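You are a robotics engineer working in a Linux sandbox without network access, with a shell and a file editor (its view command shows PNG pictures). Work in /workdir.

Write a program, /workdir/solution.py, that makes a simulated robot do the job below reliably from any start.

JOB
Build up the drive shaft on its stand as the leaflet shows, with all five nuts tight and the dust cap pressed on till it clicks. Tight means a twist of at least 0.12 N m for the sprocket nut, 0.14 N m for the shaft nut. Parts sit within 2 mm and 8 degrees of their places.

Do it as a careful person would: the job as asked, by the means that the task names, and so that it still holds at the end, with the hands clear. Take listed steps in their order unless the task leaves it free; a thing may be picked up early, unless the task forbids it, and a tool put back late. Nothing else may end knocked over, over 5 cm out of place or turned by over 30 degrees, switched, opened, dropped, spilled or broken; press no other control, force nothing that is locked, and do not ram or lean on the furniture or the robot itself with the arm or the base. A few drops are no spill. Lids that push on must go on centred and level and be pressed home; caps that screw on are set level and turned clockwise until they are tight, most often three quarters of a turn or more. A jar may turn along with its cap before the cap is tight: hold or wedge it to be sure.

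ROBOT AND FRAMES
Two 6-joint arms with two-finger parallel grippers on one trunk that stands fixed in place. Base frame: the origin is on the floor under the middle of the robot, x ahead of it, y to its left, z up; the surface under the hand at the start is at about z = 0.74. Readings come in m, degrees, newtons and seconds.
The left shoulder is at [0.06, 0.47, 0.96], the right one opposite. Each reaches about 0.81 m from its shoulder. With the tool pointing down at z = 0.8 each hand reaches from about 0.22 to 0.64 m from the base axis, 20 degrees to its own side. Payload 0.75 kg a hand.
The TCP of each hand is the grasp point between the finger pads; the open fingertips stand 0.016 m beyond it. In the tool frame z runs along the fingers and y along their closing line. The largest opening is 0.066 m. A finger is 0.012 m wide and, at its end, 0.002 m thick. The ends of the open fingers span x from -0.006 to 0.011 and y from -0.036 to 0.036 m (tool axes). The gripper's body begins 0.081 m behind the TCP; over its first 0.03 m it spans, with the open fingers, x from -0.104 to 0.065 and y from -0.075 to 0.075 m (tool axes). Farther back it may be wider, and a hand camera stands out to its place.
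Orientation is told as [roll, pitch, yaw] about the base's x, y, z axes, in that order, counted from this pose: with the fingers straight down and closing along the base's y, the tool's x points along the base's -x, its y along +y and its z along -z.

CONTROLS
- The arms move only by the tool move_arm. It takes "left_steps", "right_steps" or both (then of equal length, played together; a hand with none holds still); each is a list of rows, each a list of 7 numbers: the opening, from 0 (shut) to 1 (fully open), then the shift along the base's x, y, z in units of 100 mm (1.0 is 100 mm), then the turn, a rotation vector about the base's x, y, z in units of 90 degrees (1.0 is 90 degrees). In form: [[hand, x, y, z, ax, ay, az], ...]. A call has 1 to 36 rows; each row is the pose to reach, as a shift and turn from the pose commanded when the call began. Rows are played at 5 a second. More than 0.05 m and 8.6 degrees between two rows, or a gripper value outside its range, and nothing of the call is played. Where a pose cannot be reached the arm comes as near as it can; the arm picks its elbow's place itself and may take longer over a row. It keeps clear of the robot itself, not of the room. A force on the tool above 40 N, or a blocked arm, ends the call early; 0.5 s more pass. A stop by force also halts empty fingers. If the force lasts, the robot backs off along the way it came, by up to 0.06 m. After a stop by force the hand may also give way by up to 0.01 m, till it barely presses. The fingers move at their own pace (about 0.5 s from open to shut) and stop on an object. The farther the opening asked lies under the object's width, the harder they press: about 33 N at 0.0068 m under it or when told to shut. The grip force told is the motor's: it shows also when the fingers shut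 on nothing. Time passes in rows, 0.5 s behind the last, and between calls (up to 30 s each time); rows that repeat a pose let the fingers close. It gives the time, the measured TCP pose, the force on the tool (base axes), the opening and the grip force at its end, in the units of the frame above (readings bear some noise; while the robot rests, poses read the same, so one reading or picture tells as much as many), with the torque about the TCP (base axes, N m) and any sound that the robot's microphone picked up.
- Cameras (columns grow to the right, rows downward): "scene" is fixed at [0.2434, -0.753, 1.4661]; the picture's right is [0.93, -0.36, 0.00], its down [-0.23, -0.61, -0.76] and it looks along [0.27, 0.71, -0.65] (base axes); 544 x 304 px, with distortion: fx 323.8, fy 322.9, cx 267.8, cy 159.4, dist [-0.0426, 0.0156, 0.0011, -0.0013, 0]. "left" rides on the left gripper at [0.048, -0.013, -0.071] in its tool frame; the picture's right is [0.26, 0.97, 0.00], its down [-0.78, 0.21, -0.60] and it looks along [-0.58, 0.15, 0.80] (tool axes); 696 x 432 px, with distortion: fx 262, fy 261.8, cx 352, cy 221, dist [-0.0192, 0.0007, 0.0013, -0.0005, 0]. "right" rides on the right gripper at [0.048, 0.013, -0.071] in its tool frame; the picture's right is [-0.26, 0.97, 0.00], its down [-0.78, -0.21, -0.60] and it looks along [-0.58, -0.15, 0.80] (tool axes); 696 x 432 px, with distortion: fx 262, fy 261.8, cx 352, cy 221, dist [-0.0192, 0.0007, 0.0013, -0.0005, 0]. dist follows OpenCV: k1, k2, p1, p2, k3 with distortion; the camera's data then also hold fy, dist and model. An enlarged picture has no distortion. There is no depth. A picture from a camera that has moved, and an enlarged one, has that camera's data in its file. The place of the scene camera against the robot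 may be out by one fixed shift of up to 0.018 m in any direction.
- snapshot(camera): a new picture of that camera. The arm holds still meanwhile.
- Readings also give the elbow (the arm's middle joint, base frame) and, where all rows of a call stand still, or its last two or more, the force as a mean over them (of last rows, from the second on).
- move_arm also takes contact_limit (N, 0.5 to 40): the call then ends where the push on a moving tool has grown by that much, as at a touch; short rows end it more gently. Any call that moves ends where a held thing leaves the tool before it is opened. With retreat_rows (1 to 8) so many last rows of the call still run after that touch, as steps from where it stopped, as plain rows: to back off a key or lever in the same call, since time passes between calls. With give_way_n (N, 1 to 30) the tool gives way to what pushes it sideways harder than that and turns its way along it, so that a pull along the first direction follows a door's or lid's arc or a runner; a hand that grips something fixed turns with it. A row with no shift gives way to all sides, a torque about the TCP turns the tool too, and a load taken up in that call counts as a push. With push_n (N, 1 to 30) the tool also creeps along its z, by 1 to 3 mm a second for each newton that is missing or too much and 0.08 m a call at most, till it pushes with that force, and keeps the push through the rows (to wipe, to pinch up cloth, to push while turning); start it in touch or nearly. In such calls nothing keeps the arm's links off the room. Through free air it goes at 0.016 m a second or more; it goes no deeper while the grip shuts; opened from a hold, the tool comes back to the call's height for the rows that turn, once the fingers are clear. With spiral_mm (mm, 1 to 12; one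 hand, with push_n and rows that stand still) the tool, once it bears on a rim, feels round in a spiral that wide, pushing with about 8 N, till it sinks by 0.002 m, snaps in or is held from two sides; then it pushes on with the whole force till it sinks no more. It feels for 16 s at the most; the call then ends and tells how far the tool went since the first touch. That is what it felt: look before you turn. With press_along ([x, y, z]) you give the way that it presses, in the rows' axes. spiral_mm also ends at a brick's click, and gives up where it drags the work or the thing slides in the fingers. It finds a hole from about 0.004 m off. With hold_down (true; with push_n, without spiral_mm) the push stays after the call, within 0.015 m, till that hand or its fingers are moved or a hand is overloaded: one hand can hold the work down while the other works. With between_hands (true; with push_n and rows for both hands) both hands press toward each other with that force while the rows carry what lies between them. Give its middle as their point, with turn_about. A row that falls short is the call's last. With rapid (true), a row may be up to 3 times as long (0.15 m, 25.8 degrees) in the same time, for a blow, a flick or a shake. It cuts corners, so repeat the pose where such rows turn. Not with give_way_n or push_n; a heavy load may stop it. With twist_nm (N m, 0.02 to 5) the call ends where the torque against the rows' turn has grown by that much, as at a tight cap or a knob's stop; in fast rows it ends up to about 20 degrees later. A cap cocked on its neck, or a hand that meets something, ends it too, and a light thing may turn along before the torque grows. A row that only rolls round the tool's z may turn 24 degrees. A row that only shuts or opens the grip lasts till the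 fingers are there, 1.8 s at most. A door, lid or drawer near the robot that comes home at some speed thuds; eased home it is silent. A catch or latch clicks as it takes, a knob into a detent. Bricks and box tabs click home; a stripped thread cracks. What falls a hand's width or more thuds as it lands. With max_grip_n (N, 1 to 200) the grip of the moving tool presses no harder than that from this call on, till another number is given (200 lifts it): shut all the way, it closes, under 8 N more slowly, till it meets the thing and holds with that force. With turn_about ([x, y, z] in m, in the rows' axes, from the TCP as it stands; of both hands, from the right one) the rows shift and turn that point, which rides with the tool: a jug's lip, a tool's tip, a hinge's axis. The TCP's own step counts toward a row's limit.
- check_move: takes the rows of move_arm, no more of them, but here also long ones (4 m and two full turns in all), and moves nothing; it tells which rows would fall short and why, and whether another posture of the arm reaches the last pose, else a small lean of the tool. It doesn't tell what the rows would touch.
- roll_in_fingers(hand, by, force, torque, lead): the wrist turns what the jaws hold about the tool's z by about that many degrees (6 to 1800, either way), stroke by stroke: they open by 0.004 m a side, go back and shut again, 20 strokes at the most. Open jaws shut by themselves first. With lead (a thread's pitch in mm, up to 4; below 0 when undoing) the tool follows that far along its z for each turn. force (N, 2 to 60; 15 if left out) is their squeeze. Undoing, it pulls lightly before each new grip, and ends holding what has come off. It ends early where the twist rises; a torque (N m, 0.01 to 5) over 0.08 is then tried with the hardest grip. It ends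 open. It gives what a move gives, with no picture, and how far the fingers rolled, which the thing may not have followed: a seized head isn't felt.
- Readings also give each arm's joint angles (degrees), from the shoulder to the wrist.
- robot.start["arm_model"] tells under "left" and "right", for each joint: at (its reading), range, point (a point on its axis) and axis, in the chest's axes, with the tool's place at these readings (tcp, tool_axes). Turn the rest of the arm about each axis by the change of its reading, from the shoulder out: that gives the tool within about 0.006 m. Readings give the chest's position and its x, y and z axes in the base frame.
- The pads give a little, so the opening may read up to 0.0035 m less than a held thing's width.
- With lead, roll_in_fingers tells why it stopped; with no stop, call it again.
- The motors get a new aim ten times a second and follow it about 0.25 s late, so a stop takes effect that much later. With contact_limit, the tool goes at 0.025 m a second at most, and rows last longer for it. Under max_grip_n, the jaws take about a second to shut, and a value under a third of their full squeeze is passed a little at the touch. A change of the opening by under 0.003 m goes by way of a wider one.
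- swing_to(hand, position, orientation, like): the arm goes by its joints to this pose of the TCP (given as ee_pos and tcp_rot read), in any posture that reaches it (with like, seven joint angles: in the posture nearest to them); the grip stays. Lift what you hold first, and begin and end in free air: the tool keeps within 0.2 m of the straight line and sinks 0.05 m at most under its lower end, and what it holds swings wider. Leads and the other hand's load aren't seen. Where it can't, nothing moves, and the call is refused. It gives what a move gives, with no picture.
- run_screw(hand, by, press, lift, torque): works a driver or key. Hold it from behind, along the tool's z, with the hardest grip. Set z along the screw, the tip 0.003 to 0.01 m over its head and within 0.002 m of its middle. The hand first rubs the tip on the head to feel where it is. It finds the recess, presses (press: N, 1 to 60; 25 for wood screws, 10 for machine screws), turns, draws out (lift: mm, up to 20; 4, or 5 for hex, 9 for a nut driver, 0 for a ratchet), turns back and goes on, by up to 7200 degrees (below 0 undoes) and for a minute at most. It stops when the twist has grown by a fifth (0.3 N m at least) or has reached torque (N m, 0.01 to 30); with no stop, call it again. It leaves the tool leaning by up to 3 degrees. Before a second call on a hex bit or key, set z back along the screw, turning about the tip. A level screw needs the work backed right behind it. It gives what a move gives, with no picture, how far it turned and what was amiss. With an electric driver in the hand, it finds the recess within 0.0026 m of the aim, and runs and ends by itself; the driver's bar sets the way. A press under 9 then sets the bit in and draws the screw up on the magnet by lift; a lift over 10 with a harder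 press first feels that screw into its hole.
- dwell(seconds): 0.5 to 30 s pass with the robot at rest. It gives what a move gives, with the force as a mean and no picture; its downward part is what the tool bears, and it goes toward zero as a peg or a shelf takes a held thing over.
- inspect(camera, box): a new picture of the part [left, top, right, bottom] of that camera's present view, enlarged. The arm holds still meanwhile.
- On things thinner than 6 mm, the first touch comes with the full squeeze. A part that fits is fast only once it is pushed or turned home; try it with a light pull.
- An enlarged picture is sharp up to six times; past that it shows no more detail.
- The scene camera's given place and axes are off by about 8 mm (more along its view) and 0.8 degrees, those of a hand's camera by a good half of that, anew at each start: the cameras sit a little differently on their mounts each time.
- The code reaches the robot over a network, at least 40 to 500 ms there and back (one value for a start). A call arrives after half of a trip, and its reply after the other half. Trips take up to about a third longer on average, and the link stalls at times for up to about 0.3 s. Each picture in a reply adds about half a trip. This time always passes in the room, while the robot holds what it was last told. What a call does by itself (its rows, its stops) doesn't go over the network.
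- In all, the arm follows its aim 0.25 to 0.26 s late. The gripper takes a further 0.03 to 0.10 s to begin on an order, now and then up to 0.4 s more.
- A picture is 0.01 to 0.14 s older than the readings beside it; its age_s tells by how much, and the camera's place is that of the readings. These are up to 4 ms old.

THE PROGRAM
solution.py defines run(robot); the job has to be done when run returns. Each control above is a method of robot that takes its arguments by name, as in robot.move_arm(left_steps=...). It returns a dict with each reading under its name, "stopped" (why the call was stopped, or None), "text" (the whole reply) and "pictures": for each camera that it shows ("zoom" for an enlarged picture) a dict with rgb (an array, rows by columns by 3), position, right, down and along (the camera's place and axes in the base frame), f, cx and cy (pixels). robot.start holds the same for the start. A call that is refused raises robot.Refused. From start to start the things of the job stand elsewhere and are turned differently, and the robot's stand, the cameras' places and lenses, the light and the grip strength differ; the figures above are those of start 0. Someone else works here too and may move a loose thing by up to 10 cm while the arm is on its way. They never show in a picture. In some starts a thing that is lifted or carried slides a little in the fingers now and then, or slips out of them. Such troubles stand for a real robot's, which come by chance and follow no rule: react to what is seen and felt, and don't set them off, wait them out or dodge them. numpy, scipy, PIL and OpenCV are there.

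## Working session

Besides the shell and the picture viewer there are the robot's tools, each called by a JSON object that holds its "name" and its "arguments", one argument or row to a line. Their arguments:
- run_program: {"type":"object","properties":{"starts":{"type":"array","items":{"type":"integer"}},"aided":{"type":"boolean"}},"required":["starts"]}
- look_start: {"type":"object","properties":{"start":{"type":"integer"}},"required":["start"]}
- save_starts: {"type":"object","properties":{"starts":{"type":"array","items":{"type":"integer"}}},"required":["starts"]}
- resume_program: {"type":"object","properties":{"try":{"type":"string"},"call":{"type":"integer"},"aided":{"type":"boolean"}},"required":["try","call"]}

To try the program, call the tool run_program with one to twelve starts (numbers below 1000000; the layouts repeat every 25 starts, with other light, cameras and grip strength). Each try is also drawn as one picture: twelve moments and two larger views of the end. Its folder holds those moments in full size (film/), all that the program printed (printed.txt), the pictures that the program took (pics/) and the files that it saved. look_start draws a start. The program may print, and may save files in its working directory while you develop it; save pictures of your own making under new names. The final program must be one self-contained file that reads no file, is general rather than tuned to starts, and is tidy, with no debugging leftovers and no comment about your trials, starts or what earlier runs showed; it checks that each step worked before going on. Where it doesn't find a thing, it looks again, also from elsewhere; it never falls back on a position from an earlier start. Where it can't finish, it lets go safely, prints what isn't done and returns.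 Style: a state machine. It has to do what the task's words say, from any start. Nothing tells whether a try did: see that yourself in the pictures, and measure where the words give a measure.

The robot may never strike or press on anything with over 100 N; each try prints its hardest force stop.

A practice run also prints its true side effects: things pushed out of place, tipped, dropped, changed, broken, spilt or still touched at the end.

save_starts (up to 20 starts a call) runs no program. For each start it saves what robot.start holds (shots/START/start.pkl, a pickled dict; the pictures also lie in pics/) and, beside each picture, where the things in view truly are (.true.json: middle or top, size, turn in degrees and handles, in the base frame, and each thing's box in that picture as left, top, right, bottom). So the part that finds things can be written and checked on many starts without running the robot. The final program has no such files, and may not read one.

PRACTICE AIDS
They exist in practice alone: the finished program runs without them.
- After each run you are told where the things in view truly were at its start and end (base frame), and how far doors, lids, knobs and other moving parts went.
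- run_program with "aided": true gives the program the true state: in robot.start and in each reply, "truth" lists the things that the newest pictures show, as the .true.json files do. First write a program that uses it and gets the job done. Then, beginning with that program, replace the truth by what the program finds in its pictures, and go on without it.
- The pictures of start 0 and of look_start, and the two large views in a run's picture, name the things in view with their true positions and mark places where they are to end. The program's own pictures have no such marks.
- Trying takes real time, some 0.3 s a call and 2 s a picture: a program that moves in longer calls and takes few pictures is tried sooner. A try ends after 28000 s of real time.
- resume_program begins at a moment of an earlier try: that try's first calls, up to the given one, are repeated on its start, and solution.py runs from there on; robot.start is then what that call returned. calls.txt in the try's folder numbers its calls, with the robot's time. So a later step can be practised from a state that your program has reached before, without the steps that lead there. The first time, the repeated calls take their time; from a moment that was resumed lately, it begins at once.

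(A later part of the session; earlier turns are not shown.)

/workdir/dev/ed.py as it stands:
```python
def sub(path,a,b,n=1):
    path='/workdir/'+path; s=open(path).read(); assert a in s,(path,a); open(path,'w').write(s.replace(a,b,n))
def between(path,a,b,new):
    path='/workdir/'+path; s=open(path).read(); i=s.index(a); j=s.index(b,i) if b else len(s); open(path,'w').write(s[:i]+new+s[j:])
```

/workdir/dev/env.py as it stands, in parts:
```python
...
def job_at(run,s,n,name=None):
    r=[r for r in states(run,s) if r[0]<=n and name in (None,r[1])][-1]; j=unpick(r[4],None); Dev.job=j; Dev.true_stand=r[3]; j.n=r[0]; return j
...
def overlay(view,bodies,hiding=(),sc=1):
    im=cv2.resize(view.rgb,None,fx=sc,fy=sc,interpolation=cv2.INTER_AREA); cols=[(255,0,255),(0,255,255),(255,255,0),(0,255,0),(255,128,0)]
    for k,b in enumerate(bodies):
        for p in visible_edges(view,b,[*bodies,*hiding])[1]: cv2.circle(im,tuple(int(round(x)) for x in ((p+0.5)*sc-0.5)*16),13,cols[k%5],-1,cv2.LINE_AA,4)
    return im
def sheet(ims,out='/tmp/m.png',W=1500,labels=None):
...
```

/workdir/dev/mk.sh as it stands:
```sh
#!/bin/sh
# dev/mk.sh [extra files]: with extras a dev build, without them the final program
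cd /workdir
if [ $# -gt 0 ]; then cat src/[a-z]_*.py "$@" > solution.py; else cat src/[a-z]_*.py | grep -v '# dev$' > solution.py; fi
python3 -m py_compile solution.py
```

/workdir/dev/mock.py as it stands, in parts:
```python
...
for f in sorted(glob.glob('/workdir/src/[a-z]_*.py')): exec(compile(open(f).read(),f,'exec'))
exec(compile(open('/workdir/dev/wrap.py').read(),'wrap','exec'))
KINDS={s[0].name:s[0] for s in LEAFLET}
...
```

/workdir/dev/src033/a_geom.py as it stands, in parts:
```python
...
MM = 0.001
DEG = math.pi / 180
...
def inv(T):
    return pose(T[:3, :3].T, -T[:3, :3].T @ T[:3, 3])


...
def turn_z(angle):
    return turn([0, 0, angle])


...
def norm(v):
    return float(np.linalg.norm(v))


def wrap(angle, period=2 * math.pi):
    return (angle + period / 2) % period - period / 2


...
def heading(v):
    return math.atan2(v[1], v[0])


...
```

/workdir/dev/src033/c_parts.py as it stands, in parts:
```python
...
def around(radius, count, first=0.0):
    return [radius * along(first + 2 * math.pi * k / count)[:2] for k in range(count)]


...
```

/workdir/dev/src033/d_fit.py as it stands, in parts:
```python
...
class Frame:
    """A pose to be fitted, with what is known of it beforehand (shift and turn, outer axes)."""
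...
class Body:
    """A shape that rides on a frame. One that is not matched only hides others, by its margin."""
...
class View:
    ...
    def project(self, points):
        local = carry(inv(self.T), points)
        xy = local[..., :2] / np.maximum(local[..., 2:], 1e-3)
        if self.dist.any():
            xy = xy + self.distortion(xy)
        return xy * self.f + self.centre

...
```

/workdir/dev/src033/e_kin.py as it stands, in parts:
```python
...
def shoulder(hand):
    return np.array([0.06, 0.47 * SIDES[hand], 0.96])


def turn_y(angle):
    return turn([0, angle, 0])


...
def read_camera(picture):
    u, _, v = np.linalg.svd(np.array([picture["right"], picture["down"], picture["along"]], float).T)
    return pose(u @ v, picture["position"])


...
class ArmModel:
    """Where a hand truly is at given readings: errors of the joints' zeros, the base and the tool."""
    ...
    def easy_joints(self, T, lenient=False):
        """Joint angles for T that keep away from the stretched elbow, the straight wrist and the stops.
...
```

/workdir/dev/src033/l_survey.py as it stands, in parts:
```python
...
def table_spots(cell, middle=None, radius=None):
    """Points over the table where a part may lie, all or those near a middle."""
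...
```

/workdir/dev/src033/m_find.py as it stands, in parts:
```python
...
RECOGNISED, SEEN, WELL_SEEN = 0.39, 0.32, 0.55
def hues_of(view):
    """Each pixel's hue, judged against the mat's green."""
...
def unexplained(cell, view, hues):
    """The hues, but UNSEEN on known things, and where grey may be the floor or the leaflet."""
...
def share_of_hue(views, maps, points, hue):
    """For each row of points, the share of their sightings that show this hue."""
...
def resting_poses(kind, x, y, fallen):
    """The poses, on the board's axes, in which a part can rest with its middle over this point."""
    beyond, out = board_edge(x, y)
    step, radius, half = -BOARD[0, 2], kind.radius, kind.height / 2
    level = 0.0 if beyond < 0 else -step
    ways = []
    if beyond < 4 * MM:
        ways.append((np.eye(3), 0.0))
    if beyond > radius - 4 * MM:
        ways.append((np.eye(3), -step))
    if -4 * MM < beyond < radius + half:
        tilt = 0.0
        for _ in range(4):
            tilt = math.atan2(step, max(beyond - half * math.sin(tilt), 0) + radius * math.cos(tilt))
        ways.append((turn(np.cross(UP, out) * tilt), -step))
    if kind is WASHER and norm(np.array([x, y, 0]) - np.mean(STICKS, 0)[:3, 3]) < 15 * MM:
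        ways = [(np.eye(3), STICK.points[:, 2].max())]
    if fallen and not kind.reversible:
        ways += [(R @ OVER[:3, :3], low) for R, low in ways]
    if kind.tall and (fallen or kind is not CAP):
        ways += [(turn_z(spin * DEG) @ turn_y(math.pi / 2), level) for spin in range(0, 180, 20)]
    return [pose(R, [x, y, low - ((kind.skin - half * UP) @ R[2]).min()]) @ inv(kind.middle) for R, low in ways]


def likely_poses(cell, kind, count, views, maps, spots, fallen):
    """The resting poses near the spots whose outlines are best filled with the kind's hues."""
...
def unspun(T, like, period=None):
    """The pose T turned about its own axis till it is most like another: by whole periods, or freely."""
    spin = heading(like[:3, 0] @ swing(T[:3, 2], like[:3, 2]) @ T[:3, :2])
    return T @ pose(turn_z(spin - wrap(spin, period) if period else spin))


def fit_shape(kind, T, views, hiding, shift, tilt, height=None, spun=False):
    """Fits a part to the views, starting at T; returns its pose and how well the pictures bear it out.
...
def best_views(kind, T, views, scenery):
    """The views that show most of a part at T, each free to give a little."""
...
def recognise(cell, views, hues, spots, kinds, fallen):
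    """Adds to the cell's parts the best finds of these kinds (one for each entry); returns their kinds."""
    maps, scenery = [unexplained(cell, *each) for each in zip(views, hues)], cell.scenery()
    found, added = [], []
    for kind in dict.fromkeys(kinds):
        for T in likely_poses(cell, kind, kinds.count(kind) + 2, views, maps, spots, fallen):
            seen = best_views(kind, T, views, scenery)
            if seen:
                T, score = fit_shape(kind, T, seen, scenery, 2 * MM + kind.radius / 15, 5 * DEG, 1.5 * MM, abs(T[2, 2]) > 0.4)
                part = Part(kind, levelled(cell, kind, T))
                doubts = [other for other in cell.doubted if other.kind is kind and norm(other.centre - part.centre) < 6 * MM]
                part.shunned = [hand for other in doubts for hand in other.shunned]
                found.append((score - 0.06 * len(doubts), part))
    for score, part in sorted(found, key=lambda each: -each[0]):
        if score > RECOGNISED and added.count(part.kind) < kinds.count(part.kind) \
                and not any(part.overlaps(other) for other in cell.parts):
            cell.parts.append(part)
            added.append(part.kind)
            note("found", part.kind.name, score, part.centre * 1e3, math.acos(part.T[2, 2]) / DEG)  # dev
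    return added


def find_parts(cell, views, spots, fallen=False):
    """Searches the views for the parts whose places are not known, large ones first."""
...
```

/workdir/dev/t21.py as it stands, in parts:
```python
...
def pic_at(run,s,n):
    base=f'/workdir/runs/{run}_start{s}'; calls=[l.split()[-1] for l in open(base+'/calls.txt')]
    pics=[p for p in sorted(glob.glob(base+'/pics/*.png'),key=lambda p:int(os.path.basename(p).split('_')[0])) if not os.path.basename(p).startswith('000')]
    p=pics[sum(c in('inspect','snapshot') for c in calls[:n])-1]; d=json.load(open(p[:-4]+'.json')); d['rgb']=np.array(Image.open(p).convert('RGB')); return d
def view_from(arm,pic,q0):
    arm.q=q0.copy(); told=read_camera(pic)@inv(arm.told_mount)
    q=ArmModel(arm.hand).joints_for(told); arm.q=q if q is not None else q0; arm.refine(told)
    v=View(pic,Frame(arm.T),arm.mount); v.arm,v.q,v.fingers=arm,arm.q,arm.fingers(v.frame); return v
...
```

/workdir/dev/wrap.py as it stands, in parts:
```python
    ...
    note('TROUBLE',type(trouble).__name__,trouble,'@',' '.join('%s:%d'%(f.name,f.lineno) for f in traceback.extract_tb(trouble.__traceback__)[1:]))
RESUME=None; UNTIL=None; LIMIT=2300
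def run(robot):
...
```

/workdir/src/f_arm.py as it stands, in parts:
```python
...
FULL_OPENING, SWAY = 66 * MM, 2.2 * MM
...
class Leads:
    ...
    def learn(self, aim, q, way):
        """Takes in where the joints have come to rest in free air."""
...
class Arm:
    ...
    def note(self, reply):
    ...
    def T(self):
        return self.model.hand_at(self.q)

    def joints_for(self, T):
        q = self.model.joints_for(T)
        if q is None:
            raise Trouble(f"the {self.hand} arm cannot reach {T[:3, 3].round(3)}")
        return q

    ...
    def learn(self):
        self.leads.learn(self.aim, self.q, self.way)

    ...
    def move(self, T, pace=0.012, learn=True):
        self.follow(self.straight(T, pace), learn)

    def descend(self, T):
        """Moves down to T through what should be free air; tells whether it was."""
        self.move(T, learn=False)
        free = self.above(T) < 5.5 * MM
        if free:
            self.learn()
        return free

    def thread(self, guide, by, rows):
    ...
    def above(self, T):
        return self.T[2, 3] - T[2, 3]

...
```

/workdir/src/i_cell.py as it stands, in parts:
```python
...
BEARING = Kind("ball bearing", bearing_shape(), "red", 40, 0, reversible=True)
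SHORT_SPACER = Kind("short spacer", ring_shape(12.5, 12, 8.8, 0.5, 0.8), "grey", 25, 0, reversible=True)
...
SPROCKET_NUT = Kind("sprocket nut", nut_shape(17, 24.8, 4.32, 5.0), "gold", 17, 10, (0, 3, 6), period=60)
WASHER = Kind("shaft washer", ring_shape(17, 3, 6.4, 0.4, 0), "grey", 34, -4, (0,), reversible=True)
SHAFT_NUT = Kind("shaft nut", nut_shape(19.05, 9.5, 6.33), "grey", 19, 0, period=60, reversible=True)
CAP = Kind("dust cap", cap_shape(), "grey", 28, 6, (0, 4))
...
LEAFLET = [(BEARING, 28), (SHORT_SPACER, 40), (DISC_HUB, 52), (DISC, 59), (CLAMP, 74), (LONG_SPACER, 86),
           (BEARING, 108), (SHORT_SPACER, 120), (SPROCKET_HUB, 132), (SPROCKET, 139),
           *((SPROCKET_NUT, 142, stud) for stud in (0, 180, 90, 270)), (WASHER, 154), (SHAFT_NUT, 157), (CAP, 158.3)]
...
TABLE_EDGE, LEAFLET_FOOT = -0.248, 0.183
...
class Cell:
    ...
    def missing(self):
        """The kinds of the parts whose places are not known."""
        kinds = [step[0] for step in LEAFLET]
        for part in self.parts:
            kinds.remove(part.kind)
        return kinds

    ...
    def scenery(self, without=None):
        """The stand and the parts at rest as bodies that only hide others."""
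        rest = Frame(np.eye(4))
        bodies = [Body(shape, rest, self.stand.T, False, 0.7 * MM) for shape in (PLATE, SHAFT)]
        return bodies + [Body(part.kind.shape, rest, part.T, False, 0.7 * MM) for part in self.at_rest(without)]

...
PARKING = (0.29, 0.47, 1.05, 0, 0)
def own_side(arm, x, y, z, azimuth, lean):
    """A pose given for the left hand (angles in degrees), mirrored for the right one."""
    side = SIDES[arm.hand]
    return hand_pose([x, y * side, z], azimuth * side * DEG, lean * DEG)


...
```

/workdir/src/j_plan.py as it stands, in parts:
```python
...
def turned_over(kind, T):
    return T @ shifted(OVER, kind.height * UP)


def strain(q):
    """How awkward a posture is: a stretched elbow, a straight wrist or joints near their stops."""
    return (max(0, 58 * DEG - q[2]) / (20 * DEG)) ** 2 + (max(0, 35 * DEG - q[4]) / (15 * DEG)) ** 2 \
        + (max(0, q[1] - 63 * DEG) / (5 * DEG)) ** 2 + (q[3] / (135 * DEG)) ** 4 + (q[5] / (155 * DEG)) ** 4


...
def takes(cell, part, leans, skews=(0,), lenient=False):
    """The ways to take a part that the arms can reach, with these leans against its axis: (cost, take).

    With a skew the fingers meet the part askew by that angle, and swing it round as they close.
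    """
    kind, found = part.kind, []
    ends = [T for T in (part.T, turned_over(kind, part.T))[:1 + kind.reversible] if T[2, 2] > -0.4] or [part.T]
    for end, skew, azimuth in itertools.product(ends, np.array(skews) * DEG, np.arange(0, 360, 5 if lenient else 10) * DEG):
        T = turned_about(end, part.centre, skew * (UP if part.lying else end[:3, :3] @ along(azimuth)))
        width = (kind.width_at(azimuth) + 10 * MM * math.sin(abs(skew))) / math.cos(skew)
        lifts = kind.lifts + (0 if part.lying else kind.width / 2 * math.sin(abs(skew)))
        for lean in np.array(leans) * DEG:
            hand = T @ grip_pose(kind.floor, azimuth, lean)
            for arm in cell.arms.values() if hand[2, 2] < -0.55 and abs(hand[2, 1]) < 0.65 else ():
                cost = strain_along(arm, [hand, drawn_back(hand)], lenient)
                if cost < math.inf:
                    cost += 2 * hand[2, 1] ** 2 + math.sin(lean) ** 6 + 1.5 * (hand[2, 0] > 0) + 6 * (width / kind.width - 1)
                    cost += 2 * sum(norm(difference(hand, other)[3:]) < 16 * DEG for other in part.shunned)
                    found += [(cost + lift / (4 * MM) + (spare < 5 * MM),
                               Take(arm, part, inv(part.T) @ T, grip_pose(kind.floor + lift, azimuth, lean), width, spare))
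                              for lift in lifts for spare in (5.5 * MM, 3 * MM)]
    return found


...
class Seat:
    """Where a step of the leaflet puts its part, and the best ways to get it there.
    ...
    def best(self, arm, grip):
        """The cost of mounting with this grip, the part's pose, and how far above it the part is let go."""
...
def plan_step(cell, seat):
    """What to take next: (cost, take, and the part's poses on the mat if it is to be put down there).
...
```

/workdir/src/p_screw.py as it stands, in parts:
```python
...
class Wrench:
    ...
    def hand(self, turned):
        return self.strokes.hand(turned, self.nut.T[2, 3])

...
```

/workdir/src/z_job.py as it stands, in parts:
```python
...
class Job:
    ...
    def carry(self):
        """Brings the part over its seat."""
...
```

```bash
cd /workdir; cat > /tmp/e.py <<'EOF'
exec(open('/workdir/dev/ed.py').read())
sub('src/f_arm.py','''        self.move(T, learn=False)
        free = self.above(T) < 5.5 * MM
        if free:
            self.learn()
        return free
''','''        leads = copy.deepcopy(self.leads)
        for leeway in (5.5 * MM, 3.5 * MM):
            self.move(T)
            note("descend", self.above(T) * 1e3, self.force) if self.above(T) > leeway or leeway < 4 * MM else 0  # dev
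            if self.above(T) < leeway:
                return True
        self.leads = leads
        return False
''')
sub('src/m_find.py','''    if kind.tall and (fallen or kind is not CAP):
        ways += [(turn_z(spin * DEG) @ turn_y(math.pi / 2), level) for spin in range(0, 180, 20)]
''','''    if kind.tall and kind is not CAP or fallen and kind in (CAP, BEARING, SHORT_SPACER, SHAFT_NUT):
        ways += [(turn_z(spin * DEG) @ turn_y(math.pi / 2), level) for spin in range(0, 360 if kind is BEARING else 180, 20)]
''')
sub('src/i_cell.py','"grey", 34, -4, (0,), reversible','"grey", 34, -4, (0, 2.5, 3.5), reversible')
sub('src/j_plan.py','''                    found += [(cost + lift / (4 * MM) + (spare < 5 * MM),
''','''                    overlap = kind.height - kind.floor - (1.3 + 3.9 * abs(math.sin(lean))) * MM
                    found += [(cost + lift / (4 * MM) + 8 * max(0, 1 - (overlap - lift) / (3 * MM)) + (spare < 5 * MM),
''')
EOF
python3 /tmp/e.py; sed -n 1,25p src/a_geom.py; python3 - <<'EOF'
calls=[l.split() for l in open('/workdir/runs/033_start77/calls.txt')]
print([c[0] for c in calls[270:] if c[-1]=='inspect'])
EOF
grep -n "== \|found" runs/033_start77/log.txt | tail -22 | cut -c1-100
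```

```text
import copy
import functools
import itertools
import math

import cv2
import numpy as np
from scipy import ndimage
from scipy.optimize import least_squares
from scipy.sparse.csgraph import dijkstra
from scipy.spatial import ConvexHull
from scipy.spatial.transform import Rotation

MM = 0.001
DEG = math.pi / 180
UP = np.array([0.0, 0.0, 1.0])


# ----------------------------------------------------------------------------
# Geometry: poses are 4 x 4 matrices, lengths in metres, angles in radians
# ----------------------------------------------------------------------------

def pose(R=None, p=(0, 0, 0)):
    T = np.eye(4)
    if R is not None:
['273', '275', '278', '280', '282', '284', '286', '289', '291', '293', '295', '297', '299', '301', '303', '305', '307', '309', '311', '313', '315', '317', '319', '321', '323', '325', '328', '330', '332', '334', '336', '338', '340', '342', '344', '347', '349', '351', '353', '355', '357', '359', '361', '363', '365', '367', '369', '371', '373', '376', '378', '380', '382', '384', '386', '388', '390']
240:245 448s == carry 6 real 871 cpu 49 rss 295
242:246 449s == align 6 real 872 cpu 49 rss 295
247:253 456s == mount 6 real 884 cpu 49 rss 295
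253:260 470s == check 6 real 930 cpu 49 rss 295
255:261 470s == advance 6 real 932 cpu 49 rss 295
256:261 470s == plan 7 real 932 cpu 49 rss 295
258:261 470s == approach 7 real 933 cpu 51 rss 295
260:264 483s == pick 7 real 945 cpu 51 rss 295
266:270 491s == carry 7 real 955 cpu 51 rss 295
270:271 495s == recover 7 real 965 cpu 51 rss 295
271:271 495s == plan 7 real 965 cpu 51 rss 295
272:271 495s == search 7 real 965 cpu 51 rss 295
273:278 508s == plan 7 real 981 cpu 52 rss 295
274:278 508s == search 7 real 981 cpu 52 rss 295
275:305 547s == plan 7 real 1031 cpu 55 rss 295
276:305 547s == search 7 real 1031 cpu 55 rss 295
277:334 590s == plan 7 real 1085 cpu 58 rss 295
278:334 590s == search 7 real 1085 cpu 58 rss 295
279:361 630s == plan 7 real 1138 cpu 62 rss 295
280:361 630s == search 7 real 1138 cpu 62 rss 295
281:390 668s == plan 7 real 1187 cpu 65 rss 295
282:390 668s == finish 7 real 1187 cpu 65 rss 295
```

```bash
cd /workdir; export OMP_NUM_THREADS=1; cat > dev/t22.py <<'EOF'
src=open('/workdir/dev/t21.py').read().split("if __name__")[0]; exec(src)
QUIET=False
j=job_at('033',77,278,'plan'); cell=j.cell
for p in cell.parts: p.resisted=[]
print([k.name for k in cell.missing()], j.fallen, [p.centre for p in cell.doubted])
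def views(ns):
    out=[]
    for n in ns:
        pic=pic_at('033',77,n); best=None
        for arm in cell.arms.values():
            told=read_camera(pic)@inv(arm.told_mount); q=ArmModel(arm.hand).easy_joints(told)
            c=np.inf if q is None else strain(q)+norm(told[:3,3]-shoulder(arm.hand))*3+abs(wrap(heading(told[:,1])-math.pi/2-heading(told[:3,3]-shoulder(arm.hand)),2*math.pi))
            if best is None or c<best[0]: best=(c,arm)
        arm=best[1]; arm.gap=FULL_OPENING; out.append(view_from(arm,pic,arm.q)); print(n,arm.hand,end='; ')
    print(); return out
for ns,spots in (([273,275,278],table_spots(cell,cell.doubted[-1].centre,0.14)),([280,282,284,286,289,291,293,295,297,299,301,303,305],table_spots(cell)),(list(range(307,326,2))+[328,330,332,334],table_spots(cell))):
    n0=len(cell.parts); t=time.time(); V=views(ns); find_parts(cell,V,spots,True); print('%.1fs'%(time.time()-t))
    if len(cell.parts)>n0:
        p=cell.parts[-1]; print(p.centre,p.T[:3,2].round(2).tolist())
        ims=[]
        for v in best_views(p.kind,p.T,V,cell.scenery(without=p)):
            im=overlay(v,[Body(p.kind.shape,Frame(p.T))]); c=v.project(p.centre).astype(int); ims.append(cv2.resize(im[max(c[1]-60,0):c[1]+60,max(c[0]-60,0):c[0]+60],None,fx=3,fy=3))
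        sheet(ims); keep=p; del cell.parts[n0:]
cell.parts.append(keep)
for a in cell.arms.values(): a.held=None; a.q=a.joints_for(own_side(a,*PARKING))
seat=Seat(cell,*LEAFLET[7]); t=time.time(); c,tk,lo,re=plan_step(cell,seat); print(c,tk and (tk.arm.hand,tk.lean/DEG,tk.hand[2,:3]),re if re is None else re[:3,3],time.time()-t)
EOF
python3 dev/t22.py
```

```text
['short spacer'] True [array([0.5, 0.4, 0.8]), array([ 0.4, -0.1,  0.9])]
273 right; 275 right; 278 left; 
0.6s
280 left; 282 left; 284 left; 286 left; 289 right; 291 right; 293 right; 295 right; 297 right; 299 right; 301 right; 303 right; 305 right; 
1.9s
307 right; 309 right; 311 right; 313 right; 315 left; 317 right; 319 right; 321 right; 323 right; 325 right; 328 left; 330 left; 332 left; 334 left; 
2.1sTraceback (most recent call last):
  File "/workdir/dev/t22.py", line 24, in <module>
    cell.parts.append(keep)
                      ^^^^
NameError: name 'keep' is not defined
```

```bash
cd /workdir; export OMP_NUM_THREADS=1; cat > /tmp/t.py <<'EOF'
src=open('/workdir/dev/t22.py').read().split("for ns,spots")[0]; exec(src)
c=np.array([0.359,-0.087,0.764]); ims=[]
V=views([273,275,278,289,291,293,295,297,299,301,303,305,307,309,311,313])
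for v in V:
    p=v.project(c).astype(int)
    if (p>30).all() and (p<v.size-30).all():
        ims.append(cv2.resize(v.rgb[max(p[1]-70,0):p[1]+70,max(p[0]-70,0):p[0]+70],None,fx=2.5,fy=2.5))
sheet(ims)
print(carry(inv(cell.board),c)*1e3)
V=V[:3]; hues=[hues_of(v) for v in V]; maps=[unexplained(cell,*e) for e in zip(V,hues)]; spots=table_spots(cell,cell.doubted[-1].centre,0.14)
for T in likely_poses(cell,SHORT_SPACER,3,V,maps,spots,True):
    seen=best_views(SHORT_SPACER,T,V,cell.scenery())
    T2,sc=fit_shape(SHORT_SPACER,T,seen,cell.scenery(),2.8*MM,5*DEG,1.5*MM,abs(T[2,2])>0.4) if seen else (T,0)
    print((T@SHORT_SPACER.middle)[:3,3]*1e3,T[:3,2].round(2).tolist(),len(seen),round(sc,2),T2[:3,2].round(2).tolist())
EOF
python3 /tmp/t.py
```

```text
['short spacer'] True [array([0.5, 0.4, 0.8]), array([ 0.4, -0.1,  0.9])]
273 right; 275 right; 278 left; 289 right; 291 right; 293 right; 295 right; 297 right; 299 right; 301 right; 303 right; 305 right; 307 right; 309 right; 311 right; 313 right; 
[-141.7  -97.9   13. ]
[365.7 -91.6 763.5] [-0.94, 0.34, 0.0] 3 0.19 [-0.87, 0.48, 0.13]
[350.7 -86.6 763.5] [1.0, 0.0, 0.0] 3 0.11 [0.99, -0.07, 0.09]
[365.7 -74.1 763.5] [-0.94, 0.34, 0.0] 3 0.14 [-0.89, 0.44, 0.1]
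[373.2 -79.1 757. ] [0.0, 0.0, 1.0] 3 0.07 [-0.05, -0.01, 1.0]
```

View /tmp/m.png

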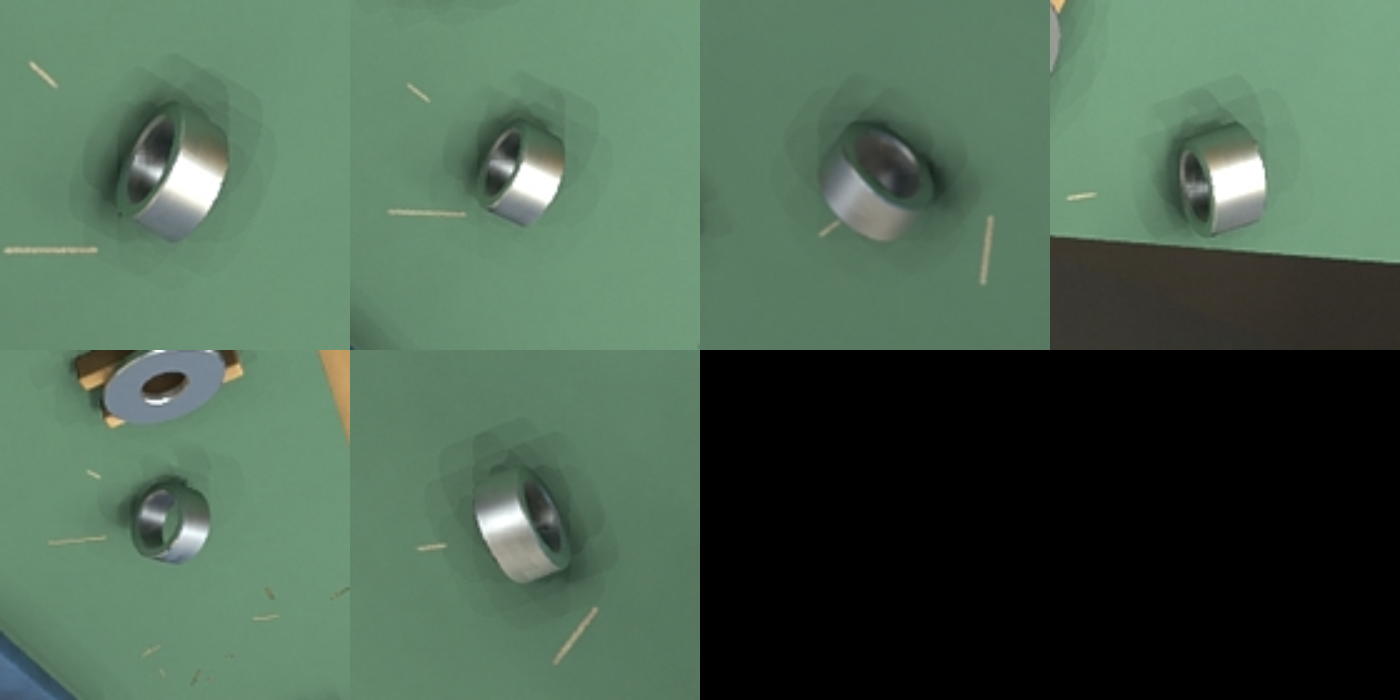

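```bash
cd /workdir; export OMP_NUM_THREADS=1; cat > /tmp/e.py <<'EOF'
exec(open('/workdir/dev/ed.py').read())
between('src/m_find.py','def likely_poses(','def unspun(','''def hue_probes(kind, lying):
    """Points within a part that are seen in its hue; bare steel shows it where it does not mirror the mat."""
    rises = (0.9, 0.9) if kind.hue == "grey" and not lying or kind is BEARING else (-0.7, 0.9)
    return np.array([place[:3, 3] + [*at, rise * half] for place, (radius, _, _, half) in kind.shape.hulls
                     if radius > 5 * MM and half > MM for rise in rises
                     for at in around(radius - (5.5 if kind is BEARING else 2) * MM, 12)])


def likely_poses(cell, kind, count, views, maps, spots, fallen):
    """The resting poses near the spots whose outlines are best filled with the kind's hues."""
    pitch = max(2.5 * MM, kind.radius / 12)
    x, y, _ = carry(inv(cell.board), spots).T
    grid = np.array(list(itertools.product(*(np.arange(v.min() - 0.03, v.max() + 0.03, pitch) for v in (x, y)), [0])))
    grid = grid[(grid[:, 0] > TABLE_EDGE) & ((grid[:, 0] < LEAFLET_FOOT) | (np.abs(grid[:, 1]) > 0.28))]
    near = kind.middle[:3, 3] + np.array([[*at, -0.005] for at in around(0.7 * kind.radius, 8)])
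    shares = share_of_hue(views, maps, carry(cell.board, grid[:, None] + near), kind.hue)
    grid = grid[np.argsort(-shares)[:min(1500, (shares > 0.12).sum())]]
    poses = np.array([cell.board @ T for x, y, _ in grid for T in resting_poses(kind, x, y, fallen)]).reshape(-1, 4, 4)
    lying = np.abs(poses[:, 2, 2]) < 0.4
    probes = np.where(lying[:, None, None], hue_probes(kind, True), hue_probes(kind, False))
    shares = share_of_hue(views, maps, probes @ poses[:, :3, :3].transpose(0, 2, 1) + poses[:, None, :3, 3], kind.hue)
    centres, chosen, places = (poses @ kind.middle)[:, :3, 3], [], 0
    while places < count and shares.max(initial=0) > 0.2:
        best = shares.argmax()
        here = np.linalg.norm(centres - centres[best], axis=1) < kind.shape.extent
        rivals = np.where(here & (shares > (0.5 if fallen else 0.72) * shares[best]), shares, 0)
        for _ in range(14 if fallen else 4):
            if rivals.max() > 0:
                pick = rivals.argmax()
                chosen.append(poses[pick])
                rivals[(poses[:, :3, 2] @ poses[pick, :3, 2] > 0.99) | lying & (lying[pick] and not fallen)] = 0
        shares[here], places = 0, places + 1
    return chosen + [turned_over(kind, T) for T in chosen if abs(T[2, 2]) < 0.4 and not kind.reversible]


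''')
EOF
python3 /tmp/e.py; grep -n "def unspun" -B3 -A2 src/m_find.py; python3 dev/t22.py
```

```text
112-    return chosen + [turned_over(kind, T) for T in chosen if abs(T[2, 2]) < 0.4 and not kind.reversible]
113-
114-
115:def unspun(T, like, period=None):
116-    """The pose T turned about its own axis till it is most like another: by whole periods, or freely."""
117-    spin = heading(like[:3, 0] @ swing(T[:3, 2], like[:3, 2]) @ T[:3, :2])
['short spacer'] True [array([0.5, 0.4, 0.8]), array([ 0.4, -0.1,  0.9])]
273 right; 275 right; 278 left; 
found short spacer 0.46 [359.7 -88.5 763.6] 89.99
1.6s
[ 0.4 -0.1  0.8] [-0.5, 0.86, 0.0]
280 left; 282 left; 284 left; 286 left; 289 right; 291 right; 293 right; 295 right; 297 right; 299 right; 301 right; 303 right; 305 right; 
found short spacer 0.44 [360.3 -88.4 763.5] 89.38
3.0s
[ 0.4 -0.1  0.8] [-0.51, 0.86, 0.01]
307 right; 309 right; 311 right; 313 right; 315 left; 317 right; 319 right; 321 right; 323 right; 325 right; 328 left; 330 left; 332 left; 334 left; 
found short spacer 0.42 [360.2 -87.6 763.5] 89.42
3.1s
[ 0.4 -0.1  0.8] [-0.49, 0.87, 0.01]
1.7997029581828023 ('right', 50.0, array([ 0.6,  0. , -0.8])) None 0.7114617824554443
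```

```bash
cd /workdir; export OMP_NUM_THREADS=1; cat > /tmp/e.py <<'EOF'
exec(open('/workdir/dev/ed.py').read())
sub('src/m_find.py','if score > RECOGNISED and added','if score > (SEEN if fallen else RECOGNISED) and added')
sub('dev/wrap.py','LIMIT=2300','LIMIT=2500')
EOF
python3 /tmp/e.py; dev/mk.sh dev/wrap.py; (timeout 400 python3 dev/mock.py 26 > /tmp/mock26.out 2>&1 &  timeout 400 python3 dev/mock.py 30 > /tmp/mock30.out 2>&1; wait); tail -3 /tmp/mock26.out /tmp/mock30.out; grep -h "TROUBLE\|CRASH\|END\|plan shaft washer\|wrench" /tmp/mock26/log.txt /tmp/mock30/log.txt
```

```text
332 572s wrench left 25.00 120.00 4.00 5.00 11.56
446 757s wrench left 20.00 120.00 4.00 2.00 11.56
558 940s wrench left 20.00 120.00 4.00 2.00 11.56
669 1126s wrench left 25.00 120.00 4.00 5.00 11.56
761 1288s plan shaft washer 0.46 left 20.00 [343.5 -57.6 760.5] None
800 1349s wrench left 25.00 120.00 0.00 2.00 13.56
911 1536s END real 82 cpu 82
343 591s wrench left 35.00 60.00 6.00 5.00 11.56
498 834s wrench left 35.00 120.00 4.00 2.00 11.56
610 1030s wrench left 35.00 120.00 4.00 2.00 11.56
748 1257s wrench right 30.00 60.00 4.00 2.00 11.56
875 1464s plan shaft washer 0.91 left 40.00 [342.6 -156.1 760.5] None
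915 1532s wrench left 30.00 60.00 0.00 2.00 13.56
1070 1783s END real 59 cpu 59
tail: option used in invalid context -- 3
```

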